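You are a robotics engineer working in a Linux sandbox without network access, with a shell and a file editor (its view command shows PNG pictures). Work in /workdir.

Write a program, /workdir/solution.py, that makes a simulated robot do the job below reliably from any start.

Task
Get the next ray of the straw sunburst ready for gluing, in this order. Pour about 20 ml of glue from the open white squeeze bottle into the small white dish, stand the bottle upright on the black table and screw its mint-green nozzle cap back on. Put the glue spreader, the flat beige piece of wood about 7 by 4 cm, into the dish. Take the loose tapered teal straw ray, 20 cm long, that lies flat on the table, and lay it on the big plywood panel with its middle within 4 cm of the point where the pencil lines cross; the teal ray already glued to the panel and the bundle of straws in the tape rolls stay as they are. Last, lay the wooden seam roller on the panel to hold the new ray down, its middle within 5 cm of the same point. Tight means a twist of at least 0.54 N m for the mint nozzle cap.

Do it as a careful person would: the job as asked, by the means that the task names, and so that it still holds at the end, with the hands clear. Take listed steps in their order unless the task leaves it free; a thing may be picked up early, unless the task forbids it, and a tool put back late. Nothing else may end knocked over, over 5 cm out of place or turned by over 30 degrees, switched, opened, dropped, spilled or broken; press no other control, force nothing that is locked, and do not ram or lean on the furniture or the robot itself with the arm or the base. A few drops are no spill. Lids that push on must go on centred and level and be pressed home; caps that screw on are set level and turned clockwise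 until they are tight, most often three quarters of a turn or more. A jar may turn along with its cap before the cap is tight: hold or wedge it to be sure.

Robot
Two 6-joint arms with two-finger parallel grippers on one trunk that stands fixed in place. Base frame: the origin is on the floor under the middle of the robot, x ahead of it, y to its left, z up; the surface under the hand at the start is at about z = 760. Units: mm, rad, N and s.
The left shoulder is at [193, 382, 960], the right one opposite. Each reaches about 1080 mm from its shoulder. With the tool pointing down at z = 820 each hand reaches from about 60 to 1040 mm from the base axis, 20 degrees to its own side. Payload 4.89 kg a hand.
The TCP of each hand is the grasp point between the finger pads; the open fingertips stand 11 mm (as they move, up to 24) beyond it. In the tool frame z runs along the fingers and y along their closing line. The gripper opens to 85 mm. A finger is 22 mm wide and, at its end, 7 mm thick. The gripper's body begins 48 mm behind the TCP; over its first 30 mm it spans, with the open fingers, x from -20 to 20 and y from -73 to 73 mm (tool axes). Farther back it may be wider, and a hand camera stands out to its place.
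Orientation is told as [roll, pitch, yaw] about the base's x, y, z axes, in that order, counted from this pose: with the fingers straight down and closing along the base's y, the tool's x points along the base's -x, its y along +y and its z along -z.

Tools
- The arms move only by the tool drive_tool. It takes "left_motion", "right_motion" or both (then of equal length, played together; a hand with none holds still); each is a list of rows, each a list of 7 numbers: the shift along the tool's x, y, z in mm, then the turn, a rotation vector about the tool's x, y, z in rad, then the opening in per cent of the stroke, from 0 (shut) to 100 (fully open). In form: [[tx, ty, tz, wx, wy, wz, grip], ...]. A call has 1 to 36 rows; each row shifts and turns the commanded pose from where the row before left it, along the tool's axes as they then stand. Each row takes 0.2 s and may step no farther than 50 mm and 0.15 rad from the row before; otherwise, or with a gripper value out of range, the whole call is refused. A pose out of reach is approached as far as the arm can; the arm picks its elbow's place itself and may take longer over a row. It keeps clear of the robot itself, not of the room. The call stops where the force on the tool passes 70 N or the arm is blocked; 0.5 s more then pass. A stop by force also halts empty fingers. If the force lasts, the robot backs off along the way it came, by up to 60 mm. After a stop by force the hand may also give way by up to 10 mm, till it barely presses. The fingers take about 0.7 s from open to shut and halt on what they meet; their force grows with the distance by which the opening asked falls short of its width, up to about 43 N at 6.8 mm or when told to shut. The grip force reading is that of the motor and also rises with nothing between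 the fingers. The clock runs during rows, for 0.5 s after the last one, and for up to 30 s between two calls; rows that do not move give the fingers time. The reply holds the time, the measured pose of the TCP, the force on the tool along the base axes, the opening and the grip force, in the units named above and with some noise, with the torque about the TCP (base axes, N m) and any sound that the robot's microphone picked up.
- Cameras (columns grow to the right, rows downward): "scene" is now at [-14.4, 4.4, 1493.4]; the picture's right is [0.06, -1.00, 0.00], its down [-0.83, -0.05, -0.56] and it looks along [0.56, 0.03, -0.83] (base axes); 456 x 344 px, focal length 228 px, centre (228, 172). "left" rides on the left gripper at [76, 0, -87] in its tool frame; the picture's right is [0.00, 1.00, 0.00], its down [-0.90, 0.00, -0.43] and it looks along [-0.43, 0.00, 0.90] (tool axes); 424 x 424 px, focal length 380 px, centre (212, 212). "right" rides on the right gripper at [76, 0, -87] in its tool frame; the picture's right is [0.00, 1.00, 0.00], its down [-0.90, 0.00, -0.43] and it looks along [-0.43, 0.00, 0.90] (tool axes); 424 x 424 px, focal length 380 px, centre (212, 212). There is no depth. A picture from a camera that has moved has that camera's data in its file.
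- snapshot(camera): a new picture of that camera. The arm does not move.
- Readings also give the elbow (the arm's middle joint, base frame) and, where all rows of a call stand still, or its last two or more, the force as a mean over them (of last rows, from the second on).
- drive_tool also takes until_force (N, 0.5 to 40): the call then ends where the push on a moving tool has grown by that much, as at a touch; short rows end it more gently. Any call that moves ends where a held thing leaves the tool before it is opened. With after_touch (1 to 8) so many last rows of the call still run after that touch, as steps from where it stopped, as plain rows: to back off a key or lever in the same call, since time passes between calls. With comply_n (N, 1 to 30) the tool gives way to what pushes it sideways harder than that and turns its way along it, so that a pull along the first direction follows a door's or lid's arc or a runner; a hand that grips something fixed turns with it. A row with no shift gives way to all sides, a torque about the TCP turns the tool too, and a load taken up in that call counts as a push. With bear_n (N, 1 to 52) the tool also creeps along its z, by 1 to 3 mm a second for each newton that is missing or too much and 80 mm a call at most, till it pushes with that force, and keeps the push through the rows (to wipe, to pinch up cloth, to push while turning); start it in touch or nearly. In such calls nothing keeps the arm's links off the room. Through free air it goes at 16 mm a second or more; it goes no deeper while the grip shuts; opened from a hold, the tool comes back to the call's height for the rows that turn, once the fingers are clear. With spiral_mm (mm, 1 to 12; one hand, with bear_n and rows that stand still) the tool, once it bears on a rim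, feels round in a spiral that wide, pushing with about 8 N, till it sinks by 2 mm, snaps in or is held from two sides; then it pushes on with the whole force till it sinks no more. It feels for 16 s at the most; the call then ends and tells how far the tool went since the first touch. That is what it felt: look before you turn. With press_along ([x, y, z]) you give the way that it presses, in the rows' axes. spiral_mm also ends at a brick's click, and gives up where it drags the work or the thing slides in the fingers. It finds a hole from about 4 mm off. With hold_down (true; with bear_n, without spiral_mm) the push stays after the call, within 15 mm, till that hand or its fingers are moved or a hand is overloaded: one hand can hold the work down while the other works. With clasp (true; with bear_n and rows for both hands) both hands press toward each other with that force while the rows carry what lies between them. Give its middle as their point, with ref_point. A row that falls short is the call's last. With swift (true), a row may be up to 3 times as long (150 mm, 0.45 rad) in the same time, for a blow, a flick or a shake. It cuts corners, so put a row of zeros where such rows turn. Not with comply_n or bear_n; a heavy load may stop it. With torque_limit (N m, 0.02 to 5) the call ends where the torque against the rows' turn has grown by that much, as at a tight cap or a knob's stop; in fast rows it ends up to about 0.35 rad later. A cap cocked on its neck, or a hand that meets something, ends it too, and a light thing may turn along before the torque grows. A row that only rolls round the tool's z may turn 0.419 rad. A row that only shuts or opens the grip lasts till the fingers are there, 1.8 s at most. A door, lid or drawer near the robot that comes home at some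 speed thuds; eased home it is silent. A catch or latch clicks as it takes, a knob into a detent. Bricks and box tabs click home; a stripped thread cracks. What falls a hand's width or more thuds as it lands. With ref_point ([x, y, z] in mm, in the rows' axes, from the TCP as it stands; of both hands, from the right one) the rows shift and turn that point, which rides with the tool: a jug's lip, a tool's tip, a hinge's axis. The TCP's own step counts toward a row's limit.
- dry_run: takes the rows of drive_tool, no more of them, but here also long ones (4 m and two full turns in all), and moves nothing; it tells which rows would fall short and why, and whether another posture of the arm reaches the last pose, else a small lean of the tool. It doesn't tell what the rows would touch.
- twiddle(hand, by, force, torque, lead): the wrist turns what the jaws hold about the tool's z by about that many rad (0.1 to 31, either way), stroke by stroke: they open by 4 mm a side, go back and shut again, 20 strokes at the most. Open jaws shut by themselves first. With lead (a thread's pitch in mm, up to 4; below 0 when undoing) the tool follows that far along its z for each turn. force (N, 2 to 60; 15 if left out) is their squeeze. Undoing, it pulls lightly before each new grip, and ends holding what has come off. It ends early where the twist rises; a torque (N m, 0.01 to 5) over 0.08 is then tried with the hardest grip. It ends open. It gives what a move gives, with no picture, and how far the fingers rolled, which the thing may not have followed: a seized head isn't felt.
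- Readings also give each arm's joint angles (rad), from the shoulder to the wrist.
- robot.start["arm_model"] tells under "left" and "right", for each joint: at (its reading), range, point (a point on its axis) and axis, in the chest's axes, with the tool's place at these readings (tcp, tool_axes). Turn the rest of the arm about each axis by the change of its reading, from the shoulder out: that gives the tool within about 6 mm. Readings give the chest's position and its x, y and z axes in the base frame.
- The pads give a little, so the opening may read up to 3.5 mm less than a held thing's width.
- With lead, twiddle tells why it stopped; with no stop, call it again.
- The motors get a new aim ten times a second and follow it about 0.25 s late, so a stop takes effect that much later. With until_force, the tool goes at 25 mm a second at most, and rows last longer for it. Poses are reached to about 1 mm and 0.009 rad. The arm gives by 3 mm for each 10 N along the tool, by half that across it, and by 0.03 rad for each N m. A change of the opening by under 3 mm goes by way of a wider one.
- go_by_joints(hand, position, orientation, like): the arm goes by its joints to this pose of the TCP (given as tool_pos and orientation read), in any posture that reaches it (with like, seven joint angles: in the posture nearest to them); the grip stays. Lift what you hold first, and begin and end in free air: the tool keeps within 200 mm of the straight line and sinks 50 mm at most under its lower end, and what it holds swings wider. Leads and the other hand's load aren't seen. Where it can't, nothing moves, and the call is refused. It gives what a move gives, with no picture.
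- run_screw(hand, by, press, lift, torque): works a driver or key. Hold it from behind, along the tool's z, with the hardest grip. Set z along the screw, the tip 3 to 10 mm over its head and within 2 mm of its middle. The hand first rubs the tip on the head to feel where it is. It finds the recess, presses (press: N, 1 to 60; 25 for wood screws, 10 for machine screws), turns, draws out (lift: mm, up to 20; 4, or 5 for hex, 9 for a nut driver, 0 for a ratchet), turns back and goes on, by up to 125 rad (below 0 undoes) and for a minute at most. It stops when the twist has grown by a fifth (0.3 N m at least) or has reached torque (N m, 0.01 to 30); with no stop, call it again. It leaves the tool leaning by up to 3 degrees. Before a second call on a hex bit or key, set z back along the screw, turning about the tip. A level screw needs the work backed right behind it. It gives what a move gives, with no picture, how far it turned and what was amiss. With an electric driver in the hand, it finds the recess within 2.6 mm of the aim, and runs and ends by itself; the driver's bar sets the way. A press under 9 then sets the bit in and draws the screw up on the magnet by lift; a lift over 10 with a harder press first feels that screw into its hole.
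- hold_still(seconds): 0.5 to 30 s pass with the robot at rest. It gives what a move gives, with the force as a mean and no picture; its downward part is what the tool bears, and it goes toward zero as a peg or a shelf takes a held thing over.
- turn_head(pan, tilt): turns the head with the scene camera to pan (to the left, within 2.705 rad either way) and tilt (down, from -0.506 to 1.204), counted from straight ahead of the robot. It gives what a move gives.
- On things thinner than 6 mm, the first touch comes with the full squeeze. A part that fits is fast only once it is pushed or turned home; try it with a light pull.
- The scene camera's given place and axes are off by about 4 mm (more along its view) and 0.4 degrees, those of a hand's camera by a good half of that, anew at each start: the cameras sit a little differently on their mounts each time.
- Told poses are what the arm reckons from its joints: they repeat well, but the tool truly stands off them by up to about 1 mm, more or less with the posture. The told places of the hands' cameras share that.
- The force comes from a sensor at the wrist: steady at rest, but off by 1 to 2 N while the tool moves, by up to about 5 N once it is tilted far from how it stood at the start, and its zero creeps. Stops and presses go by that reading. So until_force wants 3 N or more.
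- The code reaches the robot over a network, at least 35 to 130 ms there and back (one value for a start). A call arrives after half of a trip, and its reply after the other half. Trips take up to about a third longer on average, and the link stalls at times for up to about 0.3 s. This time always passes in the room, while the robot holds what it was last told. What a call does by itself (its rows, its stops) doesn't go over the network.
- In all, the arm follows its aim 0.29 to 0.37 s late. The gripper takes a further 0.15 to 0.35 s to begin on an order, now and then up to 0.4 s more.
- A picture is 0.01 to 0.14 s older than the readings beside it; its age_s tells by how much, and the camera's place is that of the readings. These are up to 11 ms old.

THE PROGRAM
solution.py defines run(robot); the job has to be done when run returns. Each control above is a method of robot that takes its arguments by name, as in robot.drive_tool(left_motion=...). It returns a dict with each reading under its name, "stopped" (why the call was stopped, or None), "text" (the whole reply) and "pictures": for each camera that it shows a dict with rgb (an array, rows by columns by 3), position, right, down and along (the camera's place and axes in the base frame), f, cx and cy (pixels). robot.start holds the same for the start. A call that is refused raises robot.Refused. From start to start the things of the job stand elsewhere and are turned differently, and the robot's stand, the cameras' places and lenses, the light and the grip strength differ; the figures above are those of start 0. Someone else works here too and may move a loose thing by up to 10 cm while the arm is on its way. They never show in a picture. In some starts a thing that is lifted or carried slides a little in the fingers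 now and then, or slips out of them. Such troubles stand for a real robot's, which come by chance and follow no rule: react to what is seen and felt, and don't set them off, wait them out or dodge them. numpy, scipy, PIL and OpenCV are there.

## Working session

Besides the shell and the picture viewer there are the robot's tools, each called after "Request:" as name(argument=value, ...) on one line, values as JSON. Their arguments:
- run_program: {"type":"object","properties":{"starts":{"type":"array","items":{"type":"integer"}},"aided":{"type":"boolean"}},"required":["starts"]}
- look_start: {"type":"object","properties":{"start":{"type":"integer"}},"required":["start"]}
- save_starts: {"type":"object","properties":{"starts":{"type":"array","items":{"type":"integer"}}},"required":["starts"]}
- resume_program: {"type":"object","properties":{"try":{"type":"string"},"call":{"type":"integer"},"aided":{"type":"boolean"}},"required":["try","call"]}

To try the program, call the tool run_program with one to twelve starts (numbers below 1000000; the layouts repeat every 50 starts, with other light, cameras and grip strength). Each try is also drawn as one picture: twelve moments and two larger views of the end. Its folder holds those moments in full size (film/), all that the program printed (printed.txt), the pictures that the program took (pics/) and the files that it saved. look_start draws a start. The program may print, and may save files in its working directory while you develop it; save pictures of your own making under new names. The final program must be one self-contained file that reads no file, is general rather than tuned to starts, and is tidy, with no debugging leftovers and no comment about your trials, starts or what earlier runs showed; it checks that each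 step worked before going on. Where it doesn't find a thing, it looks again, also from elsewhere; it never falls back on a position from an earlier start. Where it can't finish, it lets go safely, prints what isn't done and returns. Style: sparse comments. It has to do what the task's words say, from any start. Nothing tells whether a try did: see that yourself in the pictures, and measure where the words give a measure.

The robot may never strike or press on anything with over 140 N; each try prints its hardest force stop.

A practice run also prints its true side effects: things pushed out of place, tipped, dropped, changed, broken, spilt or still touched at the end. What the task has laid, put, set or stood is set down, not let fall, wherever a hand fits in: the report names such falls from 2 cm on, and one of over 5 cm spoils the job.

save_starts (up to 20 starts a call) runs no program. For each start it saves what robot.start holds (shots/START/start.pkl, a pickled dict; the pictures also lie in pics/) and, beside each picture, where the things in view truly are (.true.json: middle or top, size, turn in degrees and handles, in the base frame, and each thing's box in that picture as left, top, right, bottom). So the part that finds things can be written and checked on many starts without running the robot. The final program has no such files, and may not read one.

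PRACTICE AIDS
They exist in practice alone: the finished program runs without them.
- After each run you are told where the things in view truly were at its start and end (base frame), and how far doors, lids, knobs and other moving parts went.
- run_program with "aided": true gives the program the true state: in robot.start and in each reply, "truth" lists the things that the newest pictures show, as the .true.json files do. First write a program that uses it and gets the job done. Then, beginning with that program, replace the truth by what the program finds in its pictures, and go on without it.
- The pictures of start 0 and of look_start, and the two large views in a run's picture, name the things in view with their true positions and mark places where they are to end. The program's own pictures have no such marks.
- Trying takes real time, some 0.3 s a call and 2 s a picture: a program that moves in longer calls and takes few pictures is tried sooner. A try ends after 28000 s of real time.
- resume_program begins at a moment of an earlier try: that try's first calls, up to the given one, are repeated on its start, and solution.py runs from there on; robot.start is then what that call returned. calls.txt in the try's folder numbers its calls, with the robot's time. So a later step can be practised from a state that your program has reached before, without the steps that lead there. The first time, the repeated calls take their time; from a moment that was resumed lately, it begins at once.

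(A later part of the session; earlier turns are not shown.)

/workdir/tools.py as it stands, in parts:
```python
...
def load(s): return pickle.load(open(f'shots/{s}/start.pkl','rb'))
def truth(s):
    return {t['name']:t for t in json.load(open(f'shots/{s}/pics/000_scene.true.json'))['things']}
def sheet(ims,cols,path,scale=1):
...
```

View /workdir/tmp/a.png

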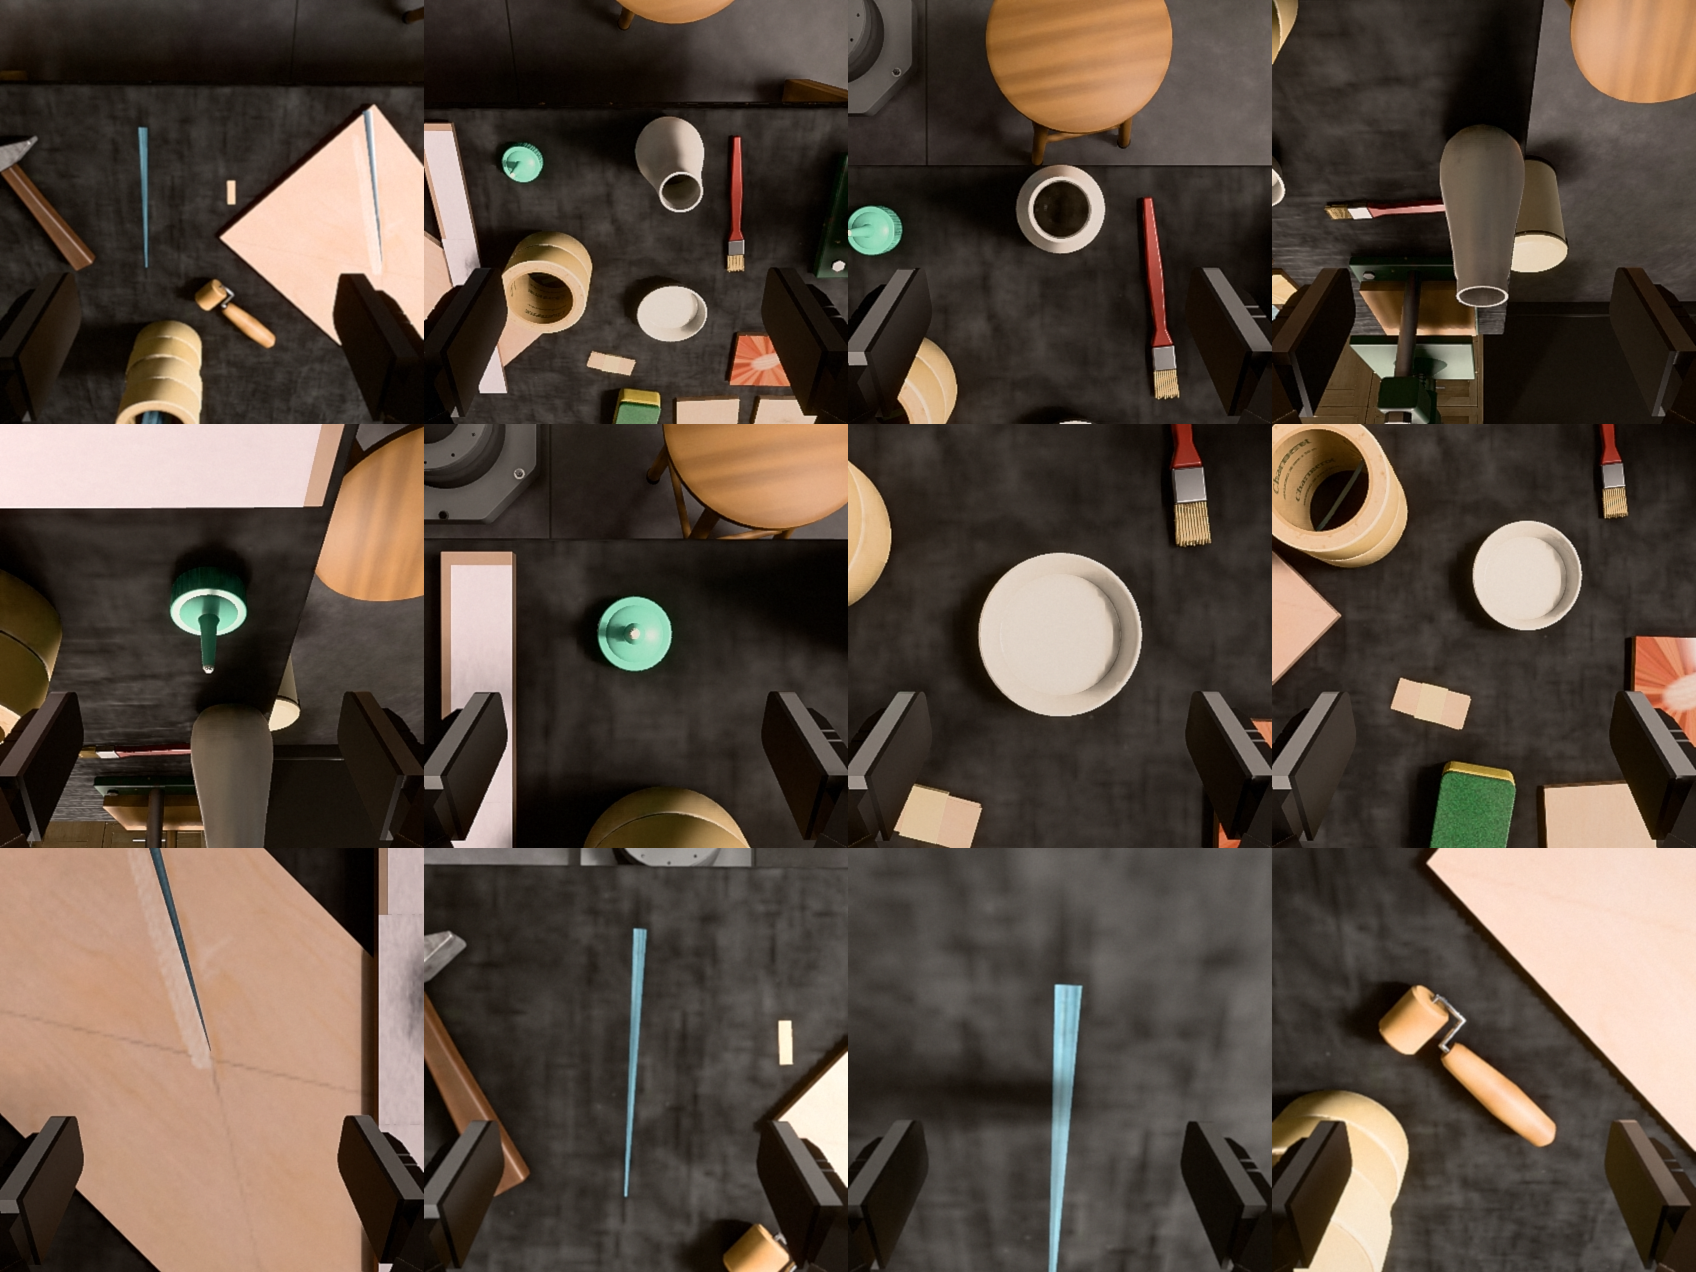

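```bash
cd /workdir; python -c "
from tools import *
L=np.array([60,420.]);R=np.array([60,-420.])
for s in range(50):
    T={}
    for c in ('scene','left','right'):
        for t in json.load(open(f'shots/{s}/pics/000_{c}.true.json'))['things']: T[t['name']]=t
    def c(n): return np.array(T[n]['centre'][:2]) if n in T else np.array([np.nan]*2)
    d=lambda a,b:np.linalg.norm(a-b)
    P=c('pencilled plywood panel');r=c('wooden seam roller');w=c('seam roller wheel');sp=c('veneer glue spreader');D=c('white glue dish');B=c('white glue bottle');y=c('cut teal ray')
    a=np.degrees(np.arctan2(*(w-r)[::-1]))
    print(s,'P',P,'R%.0f'%d(P,R),'ray',y,'L%.0f'%d(y,L),'rol',r,'%.0f L%.0f R%.0f'%(a,d(r,L),d(r,R)),'sp',sp,T.get('veneer glue spreader',{}).get('yaw'),'L%.0f'%d(sp,L),'D',D,'B',B)
" | sed 's/\. / /g; s/\.\]/]/g; s/  */ /g'
```

```text
0 P [699 249] R925 ray [600 -80] L736 rol [780 59] -129 L805 R865 sp [835 563] 73.0 L788 D [720 650] B [491 637]
1 P [699 249] R925 ray [600 -80] L736 rol [780 59] -129 L805 R865 sp [834 580] -140.0 L790 D [720 650] B [518 602]
2 P [749 249] R960 ray [650 -80] L773 rol [830 59] nan L850 R907 sp [850 575] -90.0 L805 D [727 635] B [614 620]
3 P [699 149] R856 ray [ 600 -180] L807 rol [780 -41] -129 L855 R814 sp [796 457] 150.0 L737 D [757 577] B [486 466]
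4 P [699 199] R890 ray [ 600 -130] L771 rol [780 9] -129 L829 R838 sp [848 514] 88.0 L794 D [678 570] B [561 575]
5 P [649 199] R854 ray [ 550 -130] L737 rol [569 -96] -171 L725 R603 sp [732 489] -108.0 L676 D [716 618] B [570 591]
6 P [699 249] R925 ray [600 -80] L736 rol [780 59] -129 L805 R865 sp [819 582] -164.0 L776 D [667 639] B [500 644]
7 P [699 199] R890 ray [ 600 -130] L771 rol [780 9] nan L829 R838 sp [821 500] -128.0 L765 D [706 591] B [521 593]
8 P [699 249] R925 ray [600 -80] L736 rol [780 59] -129 L805 R865 sp [807 621] 66.0 L774 D [688 643] B [534 632]
9 P [699 199] R890 ray [ 600 -130] L771 rol [780 9] nan L829 R838 sp [825 534] 96.0 L773 D [659 570] B [487 565]
10 P [649 249] R891 ray [550 -80] L700 rol [730 59] -129 L761 R824 sp [783 544] -19.0 L734 D [704 655] B [441 594]
11 P [649 199] R854 ray [ 550 -130] L737 rol [730 9] -129 L786 R796 sp [771 574] 32.0 L727 D [670 600] B [434 507]
12 P [649 249] R891 ray [550 -80] L700 rol [730 59] -129 L761 R824 sp [765 610] 129.0 L730 D [659 629] B [565 805]
13 P [749 249] R960 ray [650 -80] L773 rol [830 59] -129 L850 R907 sp [1011 516] -178.0 L956 D [797 645] B [647 616]
14 P [699 199] R890 ray [ 600 -130] L771 rol [780 9] -129 L829 R838 sp [894 475] -2.0 L836 D [741 583] B [523 565]
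15 P [699 199] R890 ray [ 600 -130] L771 rol [780 9] -129 L829 R838 sp [810 480] 90.0 L752 D [781 599] B [514 524]
16 P [699 149] R856 ray [ 600 -180] L807 rol [780 -41] -129 L855 R814 sp [810 430] 90.0 L750 D [787 564] B [528 509]
17 P [699 249] R925 ray [600 -80] L736 rol [780 59] nan L805 R865 sp [803 530] 123.0 L751 D [764 646] B [531 623]
18 P [699 249] R925 ray [600 -80] L736 rol [780 59] nan L805 R865 sp [858 612] 88.0 L821 D [756 684] B [594 616]
19 P [699 149] R856 ray [ 600 -180] L807 rol [ 570 -136] 2 L754 R584 sp [790 432] 98.0 L730 D [754 578] B [498 514]
20 P [649 249] R891 ray [550 -80] L700 rol [730 59] -129 L761 R824 sp [785 599] -3.0 L747 D [644 617] B [519 645]
21 P [699 149] R856 ray [ 600 -180] L807 rol [1000 34] nan L1016 R1044 sp [833 496] 30.0 L777 D [660 535] B [532 462]
22 P [699 149] R856 ray [ 600 -180] L807 rol [986 -1] nan L1017 R1016 sp [810 430] 90.0 L750 D [780 537] B [559 517]
23 P [699 149] R856 ray [ 600 -180] L807 rol [780 -41] -129 L855 R814 sp [810 430] 90.0 L750 D [786 551] B [535 517]
24 P [749 149] R894 ray [ 650 -180] L841 rol [830 -41] -129 L897 R858 sp [874 430] -124.0 L814 D [851 558] B [538 448]
25 P [749 199] R926 ray [ 650 -130] L807 rol [ 845 -235] 168 L1022 R807 sp [870 543] 87.0 L819 D [770 600] B [534 498]
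26 P [749 149] R894 ray [ 650 -180] L841 rol [830 -41] nan L897 R858 sp [882 529] 42.0 L829 D [770 550] B [595 523]
27 P [649 249] R891 ray [550 -80] L700 rol [730 59] -129 L761 R824 sp [787 633] -41.0 L758 D [670 650] B [430 622]
28 P [749 249] R960 ray [650 -80] L773 rol [830 59] nan L850 R907 sp [823 536] 131.0 L772 D [787 649] B [601 649]
29 P [649 199] R854 ray [ 550 -130] L737 rol [730 9] -129 L786 R796 sp [760 480] 90.0 L703 D [700 615] B [523 582]
30 P [649 149] R819 ray [ 550 -180] L775 rol [730 -41] -129 L813 R770 sp [936 402] 127.0 L876 D [743 546] B [487 502]
31 P [649 149] R819 ray [ 550 -180] L775 rol [ 602 -134] 10 L775 R613 sp [779 508] 131.0 L724 D [640 533] B [459 531]
32 P [749 149] R894 ray [ 650 -180] L841 rol [830 -41] nan L897 R858 sp [894 452] 83.0 L835 D [727 528] B [541 525]
33 P [749 199] R926 ray [ 650 -130] L807 rol [830 9] -129 L873 R881 sp [835 498] 107.0 L779 D [798 619] B [550 536]
34 P [699 149] R856 ray [ 600 -180] L807 rol [ 622 -139] nan L793 R628 sp [814 532] -7.0 L762 D [720 550] B [508 543]
35 P [699 199] R890 ray [ 600 -130] L771 rol [780 9] -129 L829 R838 sp [839 485] 107.0 L782 D [720 600] B [600 590]
36 P [749 199] R926 ray [ 650 -130] L807 rol [830 9] nan L873 R881 sp [825 480] -55.0 L767 D [725 577] B [585 496]
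37 P [699 249] R925 ray [600 -80] L736 rol [780 59] -129 L805 R865 sp [820 539] -41.0 L769 D [720 650] B [609 645]
38 P [699 249] R925 ray [600 -80] L736 rol [976 144] nan L957 R1076 sp [835 617] -178.0 L800 D [720 650] B [524 595]
39 P [749 149] R894 ray [ 650 -180] L841 rol [830 -41] -129 L897 R858 sp [865 484] -180.0 L808 D [713 529] B [544 482]
40 P [749 149] R894 ray [ 650 -180] L841 rol [830 -41] nan L897 R858 sp [869 457] -169.0 L810 D [843 575] B [587 447]
41 P [649 249] R891 ray [550 -80] L700 rol [963 130] nan L948 R1057 sp [766 569] 167.0 L722 D [738 672] B [470 606]
42 P [649 249] R891 ray [550 -80] L700 rol [730 59] -129 L761 R824 sp [723 537] 21.0 L673 D [706 652] B [502 639]
43 P [699 149] R856 ray [ 600 -180] L807 rol [780 -41] nan L855 R814 sp [826 444] -146.0 L766 D [765 557] B [522 529]
44 P [649 249] R891 ray [550 -80] L700 rol [730 59] -129 L761 R824 sp [801 573] -92.0 L757 D [687 659] B [468 564]
45 P [699 199] R890 ray [ 600 -130] L771 rol [780 9] -129 L829 R838 sp [833 547] -98.0 L783 D [720 600] B [568 573]
46 P [699 199] R890 ray [ 600 -130] L771 rol [584 -79] -2 L724 R625 sp [877 463] -4.0 L818 D [801 612] B [492 563]
47 P [649 249] R891 ray [550 -80] L700 rol [730 59] -129 L761 R824 sp [790 626] -125.0 L759 D [670 650] B [490 614]
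48 P [699 199] R890 ray [ 600 -130] L771 rol [780 9] -129 L829 R838 sp [836 556] 60.0 L788 D [720 600] B [609 574]
49 P [649 149] R819 ray [ 550 -180] L775 rol [730 -41] -129 L813 R770 sp [760 430] 90.0 L700 D [721 544] B [471 509]
```

```bash
cd /workdir; python -c "
from tools import *
import collections
c=collections.Counter()
for s in range(50):
    d=load(s);c[str([np.round(d[k],0 if 'pos' in k else 1).tolist() for k in('left_tool_pos','left_orientation','right_tool_pos','right_orientation')])]+=1
for k,v in c.most_common(12):print(v,k)
print(len(c))
for s in (21,22,38,41,25,5,34):
    print(s,[ (t['centre'],t['yaw']) for t in truth(s).values() if t['name']=='wooden seam roller'])
sheet([load(s)['pictures'][c]['rgb'] for s in (21,22,25,5,12,38) for c in ('right','left')],4,'tmp/a.png')
"; tail -5 runs/009*/calls.txt | cut -c1-200
```

```text
1 [[301.0, 775.0, 1123.0], [0.0, 0.0, 0.0], [474.0, 6.0, 1130.0], [0.0, 0.0, 0.0]]
1 [[362.0, 536.0, 1117.0], [0.0, 0.0, -0.0], [558.0, 54.0, 1054.0], [0.0, 0.0, 0.0]]
1 [[422.0, 588.0, 1040.0], [0.0, 0.0, 0.0], [471.0, 50.0, 1130.0], [0.0, 0.0, 0.0]]
1 [[474.0, 497.0, 1059.0], [0.0, 0.0, 0.0], [558.0, 49.0, 1055.0], [0.0, 0.0, -0.0]]
1 [[554.0, 526.0, 1069.0], [0.0, 0.0, 0.0], [472.0, 46.0, 1110.0], [0.0, 0.0, 0.0]]
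1 [[376.0, 527.0, 1136.0], [0.0, -0.0, 0.0], [560.0, -9.0, 1066.0], [0.0, -0.0, 0.0]]
1 [[458.0, 484.0, 1061.0], [0.0, 0.0, 0.0], [474.0, 12.0, 1116.0], [0.0, 0.0, 0.0]]
1 [[410.0, 558.0, 1058.0], [0.0, 0.0, 0.0], [470.0, 69.0, 1126.0], [0.0, 0.0, 0.0]]
1 [[332.0, 511.0, 1095.0], [0.0, 0.0, 0.0], [560.0, 31.0, 1080.0], [0.0, -0.0, 0.0]]
1 [[517.0, 558.0, 1091.0], [0.0, 0.0, 0.0], [474.0, -8.0, 1137.0], [0.0, 0.0, 0.0]]
1 [[446.0, 476.0, 1145.0], [0.0, -0.0, 0.0], [383.0, 63.0, 1101.0], [0.0, 0.0, 0.0]]
1 [[374.0, 484.0, 1051.0], [0.0, 0.0, 0.0], [472.0, 42.0, 1126.0], [0.0, 0.0, 0.0]]
50
21 [([1000.0, 34.0, 773.0], -152.0)]
22 [([986.0, -1.0, 773.0], 19.0)]
38 [([976.0, 144.0, 773.0], 2.0)]
41 [([963.0, 130.0, 773.0], 48.0)]
25 [([845.0, -235.0, 773.0], 73.0)]
5 [([569.0, -96.0, 773.0], 93.0)]
34 [([622.0, -139.0, 773.0], -98.0)]
47 78.1 s snapshot
48 79.7 s drive_tool
49 79.8 s snapshot
50 81.4 s drive_tool
51 81.5 s snapshot
```

View /workdir/tmp/a.png

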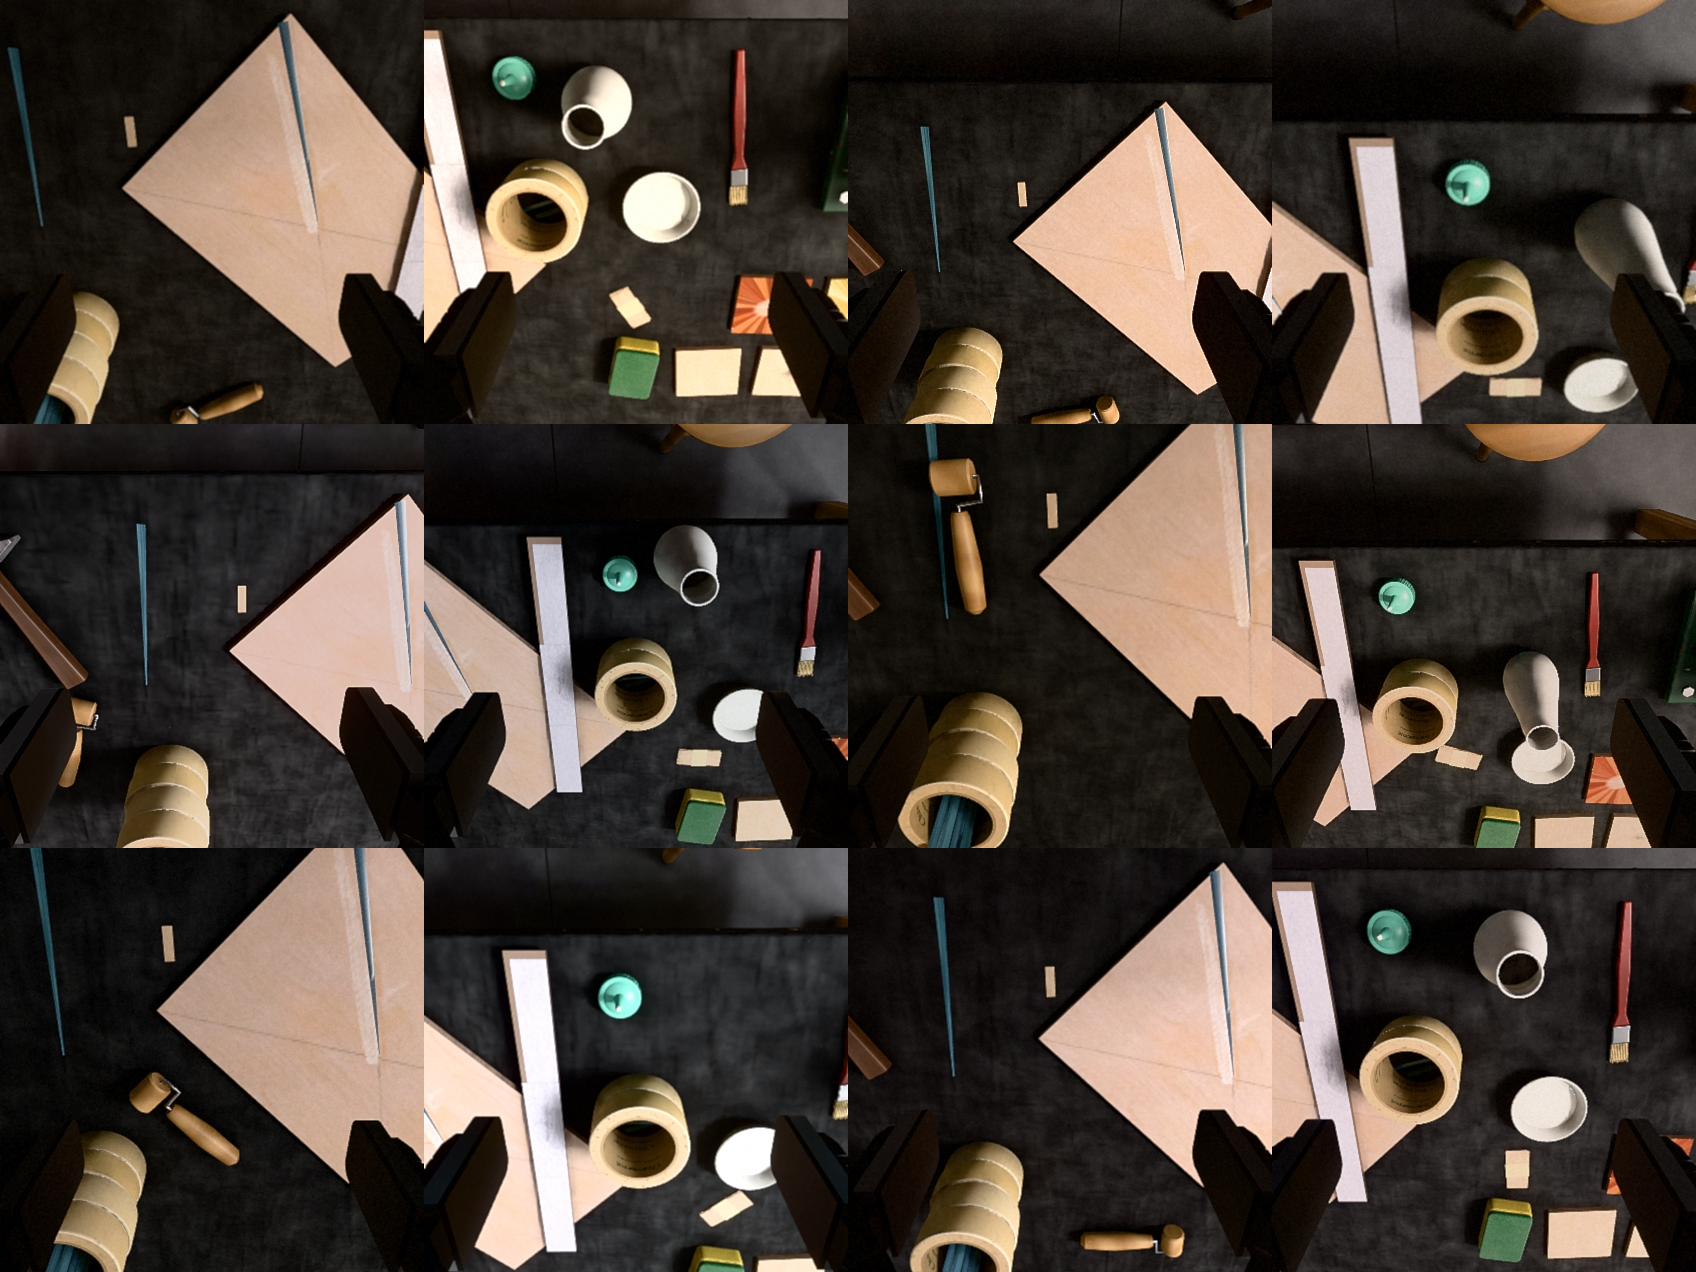

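```bash
cd /workdir
mkdir -p src; cat > src/a_geom.py <<'E'
"""Pour glue, cap the bottle, put the spreader in the dish, lay the straw ray and the roller."""
import itertools

import cv2
import numpy as np
from scipy import ndimage
from scipy.optimize import least_squares
from scipy.spatial.transform import Rotation

# Sizes in mm. Profiles are (height, radius).
TABLE = 760.0
PANEL_TOP = TABLE + 9
BOTTLE = np.array([(0, 28), (10, 31.5), (20, 34), (35, 35.5), (45, 35), (55, 33), (70, 29.5),
                   (90, 25.3), (110, 21.7), (128, 18.5), (132, 17.3), (146, 17.3)])
BOTTLE_HEIGHT, NECK_RADIUS = BOTTLE[-1]
DISH_HEIGHT, DISH_RADIUS = 26.5, 46.1
CAP_SKIRT, CAP_RADIUS = 17.0, 21.0
RAY_LENGTH = 200.0

UP = np.array([0.0, 0.0, 1.0])
FINGERS_DOWN = np.diag([-1.0, 1.0, -1.0])
CAMERA_AT = np.array([76.0, 0.0, -87.0])
STROKE = 85.0
JOINT_LOW = np.array([-2.967, -1.658, 0.035, -1.152, -2.967, -3.054])
JOINT_HIGH = np.array([2.967, 1.955, 2.862, 4.765, 2.967, 3.054])
deg = np.radians
norm = np.linalg.norm


class Trouble(Exception):
    """A step did not work."""


def at(xy, z):
    return np.array([xy[0], xy[1], z], float)


def heading(angle):
    return np.array([np.cos(angle), np.sin(angle), 0.0])


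def bearing(v):
    return np.arctan2(v[1], v[0])


def wrap(angle):
    return (angle + np.pi) % (2 * np.pi) - np.pi


def turn(axis, angle):
    c, s = np.cos(angle), np.sin(angle)
    return np.array({'x': [[1, 0, 0], [0, c, -s], [0, s, c]],
                     'y': [[c, 0, s], [0, 1, 0], [-s, 0, c]],
                     'z': [[c, -s, 0], [s, c, 0], [0, 0, 1]]}[axis])


def tool(yaw, lean=0.0, roll=0.0):
    """Fingers down, then leaning toward the heading yaw; the camera is on the rear side."""
    return turn('z', yaw) @ turn('x', roll) @ turn('y', -lean) @ FINGERS_DOWN


def fingertip(opening):
    """How far the fingertips stand beyond the TCP."""
    return 57.15 * np.sqrt(1 - (opening / 114.3 - 0.103) ** 2) - 32.85


def tip_depth(R, opening):
    """How far the lowest corner of the fingers lies under the TCP."""
    return 11 * abs(R[2, 0]) + (opening / 2 + 7) * abs(R[2, 1]) - fingertip(opening) * R[2, 2]


def shoulder(hand):
    return np.array([60.0, 420.0 if hand == 'left' else -420.0, 960.0])


def posture(hand, p, R):
    """Joint angles and the wrist's and elbow's places for a tool pose, or None."""
    s = -1 if hand == 'left' else 1
    base, z = shoulder(hand), R[:, 2]
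    wrist = p - 242 * z
    reach = norm((wrist - base)[:2])
    if reach < 140:
        return None
    pan = bearing(wrist - base) - np.arcsin(s * 134 / reach)
    ahead, across = heading(pan), heading(pan + np.pi / 2)
    link = np.cross(z, across)
    sine = norm(link)
    link /= sine
    knuckle = wrist - 100 * link - s * 134 * across
    u, v = (knuckle - base) @ ahead, (knuckle - base)[2]
    cosine = (u * u + v * v - 425 ** 2 - 392 ** 2) / (2 * 425 * 392)
    if abs(cosine) > 1:
        return None
    bend = np.arccos(cosine)
    lift = np.arctan2(u, v) - np.arctan2(392 * np.sin(bend), 425 + 392 * cosine)
    pitch = (lift + bend - np.arctan2(-link[2], link @ ahead) + 1.335) % (2 * np.pi) - 1.335
    q = np.array([s * pan, lift, bend, pitch, np.arctan2(sine, s * z @ across),
                  np.arctan2(s * np.cross(-link, R[:, 0]) @ z, -link @ R[:, 0])])
    elbow = base + 425 * (np.sin(lift) * ahead + np.cos(lift) * UP)
    return q, [wrist - 100 * link, knuckle, (2 * knuckle + elbow) / 3]


def orientation_at(hand, q):
    s = -1 if hand == 'left' else 1
    ahead, across = heading(s * q[0]), heading(s * q[0] + np.pi / 2)
    pitch = q[1] + q[2] - q[3]
    link = np.cos(pitch) * ahead - np.sin(pitch) * UP
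    z = np.cos(q[4]) * s * across + np.sin(q[4]) * np.cross(across, link)
    x = -link * np.cos(q[5]) + s * np.sin(q[5]) * np.cross(z, -link)
    return np.c_[x, np.cross(z, x), z]


def margin(hand, *poses):
    """Least room to a joint limit or a straight wrist over the poses; below 0 is out of reach."""
    room = np.inf
    for p, R in poses:
        found = posture(hand, p, R)
        if found is None:
            return -1.0
        q = found[0]
        room = min(room, (q - JOINT_LOW).min(), (JOINT_HIGH - q).min(), q[4] - 0.1)
    return room
E
cat > src/b_see.py <<'E'


class View:
    """A hand camera's picture, sorted into colours against the black table."""

    def __init__(self, picture, opening, balance=None):
        self.origin = np.array(picture['position'], float)
        self.axes = np.array([picture[k] for k in ('right', 'down', 'along')], float)
        self.f, self.middle = picture['f'], np.array([picture['cx'], picture['cy']])
        raw = np.asarray(picture['rgb'], np.float32)
        self.seen = self.past_fingers(raw.shape[:2], opening)
        rgb = cv2.GaussianBlur(raw, (0, 0), 0.8)
        value = rgb.max(2)
        split = cv2.threshold(value[self.seen].astype(np.uint8), 0, 1, cv2.THRESH_OTSU)[0]
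        dark = self.seen & (value <= split)
        low, table, high = np.percentile(value[dark], [35, 60, 80])
        if balance is None:
            balance = np.median(rgb[dark & (value >= low) & (value <= high)], axis=0) + 2
            balance = balance / balance.max()
        self.balance = balance
        self.grey = raw.mean(2)
        r, g, b = np.moveaxis((rgb + 2) / balance, 2, 0)
        value = np.maximum(np.maximum(r, g), b)
        lit = value > 1.5 * table + 14
        self.masks = {
            'thing': lit | (value - np.minimum(np.minimum(r, g), b) > 0.35 * table + 12),
            'white': lit & (r < 1.3 * b) & (g < 1.3 * r) & (b < 1.25 * r),
            'mint': lit & (g > 1.3 * r) & (b > 1.2 * r) & (g > 1.07 * b),
            'teal': (b > 1.25 * r + 6) & (b > 0.95 * g) & (value > 1.1 * table + 8),
            'beige': (value > 2.2 * table + 25) & (r > 1.06 * b) & (r < 2.0 * b) & (r > 0.95 * g),
            'wood': lit & (r > 1.55 * b) & (r > 1.08 * g) & (r < 2.2 * g),
        }

    def past_fingers(self, shape, opening):
        seen = np.ones(shape, np.uint8)
        half, tip = opening / 2, fingertip(opening)
        outline = [(half - 1, tip + 2), (half + 10, tip + 2), (half + 24, tip - 40),
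                   (half + 34, -48), (half - 6, -48)]
        axes = np.array([[0, 1, 0], [-0.903, 0, -0.43], [-0.43, 0, 0.903]])
        for side in (-1, 1):
            d = (np.array([(x, side * y, z) for x in (-14, 14) for y, z in outline]) - CAMERA_AT) @ axes.T
            corners = self.middle + self.f * d[:, :2] / d[:, 2:]
            cv2.fillConvexPoly(seen, cv2.convexHull(corners.astype(np.int32)), 0)
        return seen > 0

    def sample(self, image, points, outside=0.0):
        d = (points - self.origin) @ self.axes.T
        uv = (self.middle - 0.5 + self.f * d[..., :2] / np.maximum(d[..., 2:], 1)).astype(np.float32)
        return cv2.remap(image.astype(np.float32), uv[..., 0], uv[..., 1], cv2.INTER_LINEAR,
                         borderValue=outside)

    def surely(self, colour, points):
        return self.sample(self.masks[colour] & self.seen, points)

    def maybe(self, colour, points):
        return self.sample(self.masks[colour] | ~self.seen, points, 1.0)

    def aim(self):
        """Where the picture's middle meets the table."""
        return (self.origin + self.axes[2] * (TABLE - self.origin[2]) / self.axes[2, 2])[:2]


def plane(centre, half, step):
    """A function that gives a square grid of points at any height."""
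    offsets = np.arange(-int(half / step), int(half / step) + 1) * step
    x, y = np.meshgrid(centre[0] + offsets, centre[1] + offsets, indexing='ij')
    return lambda z: np.dstack([x, y, np.full_like(x, z)])


def box(u, v, u0, u1, half):
    return np.maximum(np.maximum(u0 - u, u - u1), abs(v) - half)


class Shape:
    """An outline as a signed distance: its colour is wanted inside and not in a band round it."""

    def __init__(self, colour, height, outline, size, period, enough, step=2.0, band=(3, 9)):
        self.colour, self.z, self.outline, self.size = colour, TABLE + height, outline, size
        self.period, self.enough, self.step, self.band = period, enough, step, band

    def kernels(self, step, angle):
        grid = plane((0, 0), self.size + self.band[1], step)(0)
        d = self.outline(grid @ heading(angle), grid @ heading(angle + np.pi / 2))
        inner = np.clip(0.5 - d / step, 0, 1)
        outer = np.clip(0.5 + np.minimum(d - self.band[0], self.band[1] - d) / step, 0, 1)
        return [(k / k.sum()).astype(np.float32) for k in (inner, outer)]

    def scores(self, view, grid, step, angles):
        inside, outside = view.surely(self.colour, grid(self.z)), view.maybe(self.colour, grid(self.z))
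        for angle in angles:
            inner, outer = self.kernels(step, angle)
            yield cv2.filter2D(inside, -1, inner, borderType=cv2.BORDER_CONSTANT) \
                - cv2.filter2D(outside, -1, outer, borderType=cv2.BORDER_REPLICATE)

    def best(self, view, centre, half, step, angles):
        grid = plane(centre, half + self.size + self.band[1], step)
        edge = int((self.size + self.band[1]) / step)
        found = (-np.inf, None, None)
        for angle, score in zip(angles, self.scores(view, grid, step, angles)):
            score = score[edge:-edge, edge:-edge]
            peak = score.max()
            if peak > found[0]:
                i, j = np.add(np.unravel_index(score.argmax(), score.shape), edge)
                found = (peak, grid(0)[i, j, :2], angle)
        return found

    def find(self, view, near=None, within=330):
        """(score, middle, heading) of the best match."""
        near = view.aim() if near is None else near
        fine = 2 * self.step / self.size
        angles = np.arange(0, self.period, fine) if self.period else [0.0]
        _, xy, angle = self.best(view, near, within, self.step, angles)
        angles = angle + fine * np.linspace(-1, 1, 9) if self.period else [0.0]
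        return self.best(view, xy, 4 * self.step, self.step / 3, angles)


class BottleShape(Shape):
    """A white belly with a bright, hollow mouth above it."""

    def scores(self, view, grid, step, angles):
        belly = next(super().scores(view, grid, step, angles))
        grey = view.sample(view.grey, grid(TABLE + BOTTLE_HEIGHT))
        radius = norm(plane((0, 0), 20, step)(0), axis=2)
        ring, hole = (cv2.filter2D(grey, -1, (k / k.sum()).astype(np.float32))
                      for k in (np.clip(1.3 - abs(radius - 16.1), 0, 1), 1.0 * (abs(radius - 11) < 2.5)))
        yield (np.clip(belly, None, 0.6) + 1.5 * np.clip(ring - hole, None, None) / (ring + 30)) / 1.5


def disc(radius):
    return lambda u, v: np.hypot(u, v) - radius


SHAPES = {
    'bottle': BottleShape('white', 35, disc(34), 36, 0, 0.55, 1.5, (4, 10)),
    'dish': Shape('white', 24, disc(DISH_RADIUS), 47, 0, 0.75),
    'cap': Shape('mint', 15, disc(CAP_RADIUS), 22, 0, 0.55, 1.5),
    'spreader': Shape('beige', 3, lambda u, v: box(u, v, -34, 34, 16), 38, np.pi, 0.75),
    'roller': Shape('wood', 13, lambda u, v: np.minimum(box(u, v, -66, 22, 10), box(u, v, 52, 80, 13)),
                    82, 2 * np.pi, 0.62),
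    'ray': Shape('teal', 0, lambda u, v: box(u, v, -100, 100, 2.7 - 0.02 * u), 101, 2 * np.pi, 0.6, 1.5),
    'panel': Shape('beige', 9, lambda u, v: box(u, v, -201, 201, 125), 237, np.pi, 0.6, 5.0, (5, 25)),
}
E
cat > vt.py <<'E'
import sys,time
from tools import *
exec(open('src/a_geom.py').read()+open('src/b_see.py').read())
N={'bottle':'white glue bottle','dish':'white glue dish','cap':'mint nozzle cap','spreader':'veneer glue spreader','roller':'wooden seam roller','ray':'cut teal ray','panel':'pencilled plywood panel'}
def alltruth(s):
    T={}
    for c in ('scene','left','right'):
        for t in json.load(open(f'shots/{s}/pics/000_{c}.true.json'))['things']: T[t['name']]=t
    o={k:np.array(T[n]['centre'][:2]) for k,n in N.items() if n in T}
    o.setdefault('cap',o['panel']+(-189,221));return o
def maskpic(v):
    o=np.zeros(v.seen.shape+(3,),np.uint8)
    for k,c in (('thing',(90,90,90)),('beige',(230,170,170)),('white',(255,255,255)),('wood',(230,130,0)),('mint',(0,255,100)),('teal',(0,120,255))): o[v.masks[k]]=c
    o[~v.seen]=o[~v.seen]//2+(60,0,60);return o
if __name__=='__main__':
    ims=[]
    for s in map(int,sys.argv[1:]):
        d=load(s)
        for c in('right','left'):
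            v=View(d['pictures'][c],85);ims+=[d['pictures'][c]['rgb'],maskpic(v)]
    sheet(ims,4,'tmp/a.png')
E
python vt.py 21 22 25
```

```text
(no output)
```

View /workdir/tmp/a.png

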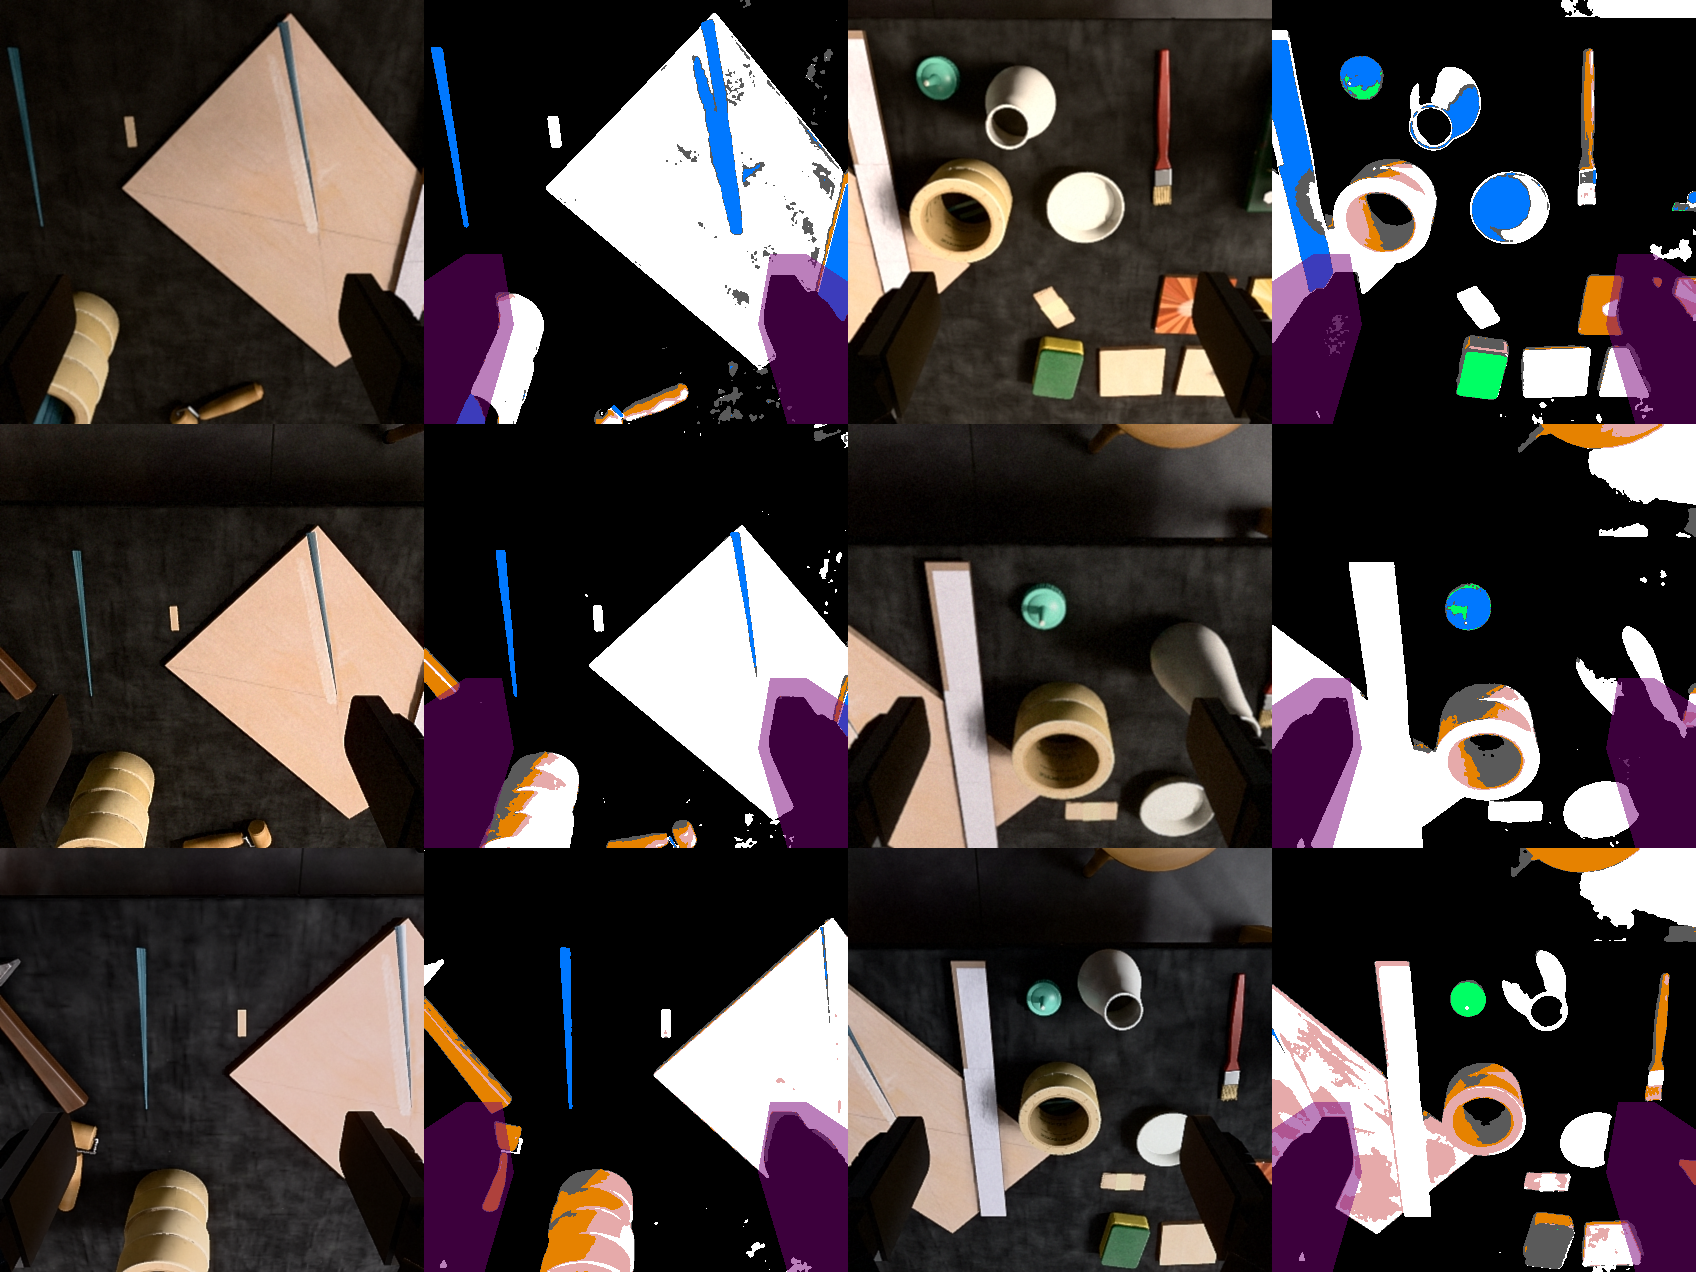

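```bash
cd /workdir; cat > cs.py <<'E'
from vt import *
import collections
S=collections.defaultdict(list)
for s in range(50):
    d=load(s);T=alltruth(s);P=T['panel']
    pts={'dish':at(T['dish'],772),'cap':at(T['cap']+(0,12),779),'spr':at(T['spreader'],764),'panel':at(P+(-30,-90),769),'ray':at(T['ray']+(-75,3),760),'roller':at(T['roller'],778),'sponge':at(P+(241,351),790),'tape':at(P+(-43,241+45),832),'table':at(P+(-160,-260),760),'table2':at(P+(-120,430),760)}
    for c in('left','right'):
        p=d['pictures'][c];v=View(p,85);im=cv2.GaussianBlur(p['rgb'].astype(np.float32),(0,0),1)
        for k,X in pts.items():
            if v.sample(v.seen,X[None,None])[0,0]>.99: S[k].append(np.r_[v.sample(im,X[None,None])[0,0],v.balance])
for k,a in S.items():
    a=np.array(a);print(k,len(a),'V',np.percentile(a[:,:3].max(1),[0,10,50,90,100]).round())
    for e in(0,.4):
        c=(a[:,:3]+2)/a[:,3:]**e
        print('    ',e,'r/b',np.percentile(c[:,0]/c[:,2],[0,10,50,90,100]).round(2),'g/b',np.percentile(c[:,1]/c[:,2],[0,10,50,90,100]).round(2),'r/g',np.percentile(c[:,0]/c[:,1],[0,10,50,90,100]).round(2))
E
python cs.py
```

```text
dish 47 V [ 60. 227. 242. 255. 255.]
     0 r/b [0.94 0.99 1.03 1.12 1.4 ] g/b [0.98 1.   1.02 1.06 1.28] r/g [0.96 0.98 1.01 1.05 1.1 ]
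     0.4 r/b [0.91 0.95 0.99 1.03 1.35] g/b [0.96 0.98 1.01 1.03 1.24] r/g [0.93 0.96 0.98 1.01 1.09]
spr 45 V [201. 223. 242. 255. 255.]
     0 r/b [1.   1.12 1.25 1.38 1.47] g/b [1.   1.09 1.16 1.24 1.32] r/g [1.   1.01 1.06 1.12 1.17]
     0.4 r/b [1.01 1.1  1.18 1.27 1.42] g/b [1.03 1.08 1.14 1.2  1.27] r/g [0.96 0.99 1.04 1.07 1.12]
table2 49 V [ 22.  28.  47.  93. 247.]
     0 r/b [0.83 0.91 1.08 1.35 3.24] g/b [0.9  0.94 1.03 1.19 2.28] r/g [0.89 0.95 1.04 1.17 1.42]
     0.4 r/b [0.86 0.93 1.03 1.22 2.64] g/b [0.93 0.96 1.01 1.13 1.99] r/g [0.91 0.96 1.01 1.11 1.33]
panel 50 V [143. 200. 233. 254. 255.]
     0 r/b [1.14 1.26 1.34 1.48 1.58] g/b [1.08 1.1  1.13 1.2  1.23] r/g [1.05 1.14 1.19 1.24 1.28]
     0.4 r/b [1.09 1.18 1.26 1.34 1.53] g/b [1.03 1.05 1.1  1.13 1.19] r/g [1.01 1.11 1.14 1.19 1.28]
ray 48 V [ 19.  67. 101. 135. 184.]
     0 r/b [0.4  0.47 0.59 0.65 0.71] g/b [0.82 0.86 0.9  0.94 0.97] r/g [0.48 0.53 0.65 0.72 0.77]
     0.4 r/b [0.38 0.42 0.54 0.61 0.65] g/b [0.81 0.83 0.87 0.9  0.91] r/g [0.47 0.51 0.61 0.68 0.77]
roller 49 V [ 66. 120. 198. 242. 254.]
     0 r/b [1.48 1.56 1.9  2.58 5.74] g/b [1.24 1.28 1.45 1.83 3.69] r/g [1.16 1.21 1.28 1.4  1.55]
     0.4 r/b [1.4  1.49 1.69 2.36 4.64] g/b [1.2  1.26 1.37 1.82 3.24] r/g [1.13 1.17 1.24 1.34 1.46]
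table 50 V [ 14.  16.  28.  44. 188.]
     0 r/b [0.6  0.89 1.14 1.66 2.19] g/b [0.82 0.93 1.07 1.37 1.75] r/g [0.73 0.96 1.08 1.21 1.32]
     0.4 r/b [0.73 0.92 1.05 1.38 1.79] g/b [0.89 0.95 1.03 1.21 1.49] r/g [0.83 0.96 1.04 1.12 1.25]
cap 45 V [ 81. 190. 233. 255. 255.]
     0 r/b [0.45 0.74 0.81 0.89 0.94] g/b [1.   1.02 1.07 1.17 1.22] r/g [0.38 0.67 0.76 0.83 0.94]
     0.4 r/b [0.46 0.71 0.77 0.86 0.96] g/b [0.98 1.02 1.06 1.12 1.2 ] r/g [0.38 0.64 0.74 0.81 0.94]
tape 45 V [203. 217. 239. 255. 255.]
     0 r/b [1.02 1.19 1.34 1.52 1.66] g/b [1.02 1.12 1.2  1.29 1.37] r/g [1.   1.06 1.12 1.2  1.24]
     0.4 r/b [1.06 1.19 1.31 1.39 1.57] g/b [1.05 1.11 1.19 1.24 1.32] r/g [0.98 1.04 1.1  1.13 1.19]
sponge 21 V [104. 112. 137. 159. 176.]
     0 r/b [0.84 0.86 0.94 1.07 1.14] g/b [1.27 1.33 1.42 1.59 1.63] r/g [0.58 0.61 0.66 0.73 0.75]
     0.4 r/b [0.82 0.86 0.9  0.95 0.97] g/b [1.29 1.32 1.41 1.46 1.51] r/g [0.58 0.6  0.65 0.69 0.71]
```

```bash
cd /workdir; python - <<'E'
s=open('src/b_see.py').read()
a=s.index("    def __init__(self, picture, opening, balance=None):");b=s.index("    def past_fingers")
s=s[:a]+'''    def __init__(self, picture, opening):
        self.origin = np.array(picture['position'], float)
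        self.axes = np.array([picture[k] for k in ('right', 'down', 'along')], float)
        self.f, self.middle = picture['f'], np.array([picture['cx'], picture['cy']])
        self.rgb = np.asarray(picture['rgb'], np.float32)
        self.grey = self.rgb.mean(2)
        self.seen = self.past_fingers(self.grey.shape, opening)
        r, g, b = np.moveaxis(cv2.GaussianBlur(self.rgb, (0, 0), 0.8), 2, 0)
        value, least = np.maximum(np.maximum(r, g), b), np.minimum(np.minimum(r, g), b)
        split = cv2.threshold(value[self.seen].astype(np.uint8), 0, 1, cv2.THRESH_OTSU)[0]
        table = np.percentile(value[self.seen & (value <= split)], 60)
        bright = value > min(1.5 * table + 75, 190)
        self.masks = {
            'thing': (value > 1.8 * table + 25) | (value - least > 0.4 * table + 14),
            'white': bright & (r < 1.25 * b) & (g < 1.12 * r) & (b < 1.2 * r),
            'mint': (g > 1.05 * r + 6) & (b > 1.03 * r) & (g > 0.97 * b) & (g > table + 20),
            'teal': (b > 1.2 * r + 7) & (b > 0.97 * g) & (b > table + 10),
            'beige': bright & (r > 0.98 * b) & (r < 1.75 * b) & (r > 0.97 * g),
            'wood': (r > 1.3 * b + 12) & (r > 1.08 * g) & (r < 1.9 * g) & (r > table + 18),
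        }

'''+s[b:]
s=s.replace('''        outline = [(half - 1, tip + 2), (half + 10, tip + 2), (half + 24, tip - 40),
                   (half + 34, -48), (half - 6, -48)]''','''        outline = [(half - 1, tip + 1), (half + 9, tip + 1), (half + 32, -48), (half - 2, -48)]''').replace("for x in (-14, 14)","for x in (-12, 12)")
a=s.index("class BottleShape");b=s.index("def disc")
s=s[:a]+'''class Mouth(Shape):
    """The bottle's mouth: a thin white ring round a darker hole."""

    def scores(self, view, grid, step, angles):
        points, score = grid(self.z), 0
        white = view.grey * (view.seen & ~view.masks['mint'] & ~view.masks['wood'])
        for angle in np.linspace(0, 2 * np.pi, 20, endpoint=False):
            ring = view.sample(white, points + 16.1 * heading(angle))
            for radius, weight in ((12.5, 0.7), (20, 0.3)):
                beside = view.sample(view.grey, points + radius * heading(angle))
                score = score + weight * np.clip(4 * (ring - beside) / (ring + 40), -1, 1)
        yield score / 20


'''+s[b:]
s=s.replace("BottleShape('white', 35, disc(34), 36, 0, 0.55, 1.5, (4, 10))","Mouth('white', BOTTLE_HEIGHT, None, 1, 0, 0.6, 1.2)")
open('src/b_see.py','w').write(s)
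E
sed -i 's/,v.balance\]/,1,1,1]/' cs.py
cat > vt2.py <<'E'
from vt import *
from multiprocessing import Pool
def one(s):
    d=load(s);T=alltruth(s);out=[]
    for c in('left','right'):
        v=View(d['pictures'][c],85)
        for k,sh in SHAPES.items():
            t=time.time();sc,xy,a=sh.find(v)
            X=at(T[k],sh.z);ring=X+sh.size*.8*np.array([heading(a) for a in np.arange(0,6.28,.5)])
            vis=v.sample(v.seen,ring[None]).mean()
            out.append((k,s,c,sc,norm(xy-T[k]),vis,time.time()-t))
    return out
if __name__=='__main__':
    cv2.setNumThreads(1)
    R=sum(Pool(2).map(one,range(50)),[])
    for k in SHAPES:
        r=[x for x in R if x[0]==k];tol=25 if k in('panel','roller') else 14
        ok=[x for x in r if x[4]<tol];bad=[x for x in r if x[4]>=tol]
        print(k,'t %.1f'%np.mean([x[6] for x in r]),'hit',len(ok),'scores',np.percentile([x[3] for x in ok],[0,10,25,50,100]).round(2),'err',np.percentile([x[4] for x in ok],[50,90,100]).round(1))
        print('   low visible',[(x[1],x[2][0],round(float(x[3]),2),int(x[4])) for x in sorted([x for x in r if x[5]>.95],key=lambda x:x[3])[:6]])
        print('   top false',[(x[1],x[2][0],round(float(x[3]),2),int(x[4])) for x in sorted(bad,key=lambda x:-x[3])[:6]])
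E
time OMP_NUM_THREADS=1 timeout 560 python vt2.py
```

```text
real	9m20.005s
user	0m0.301s
sys	0m0.066s
```

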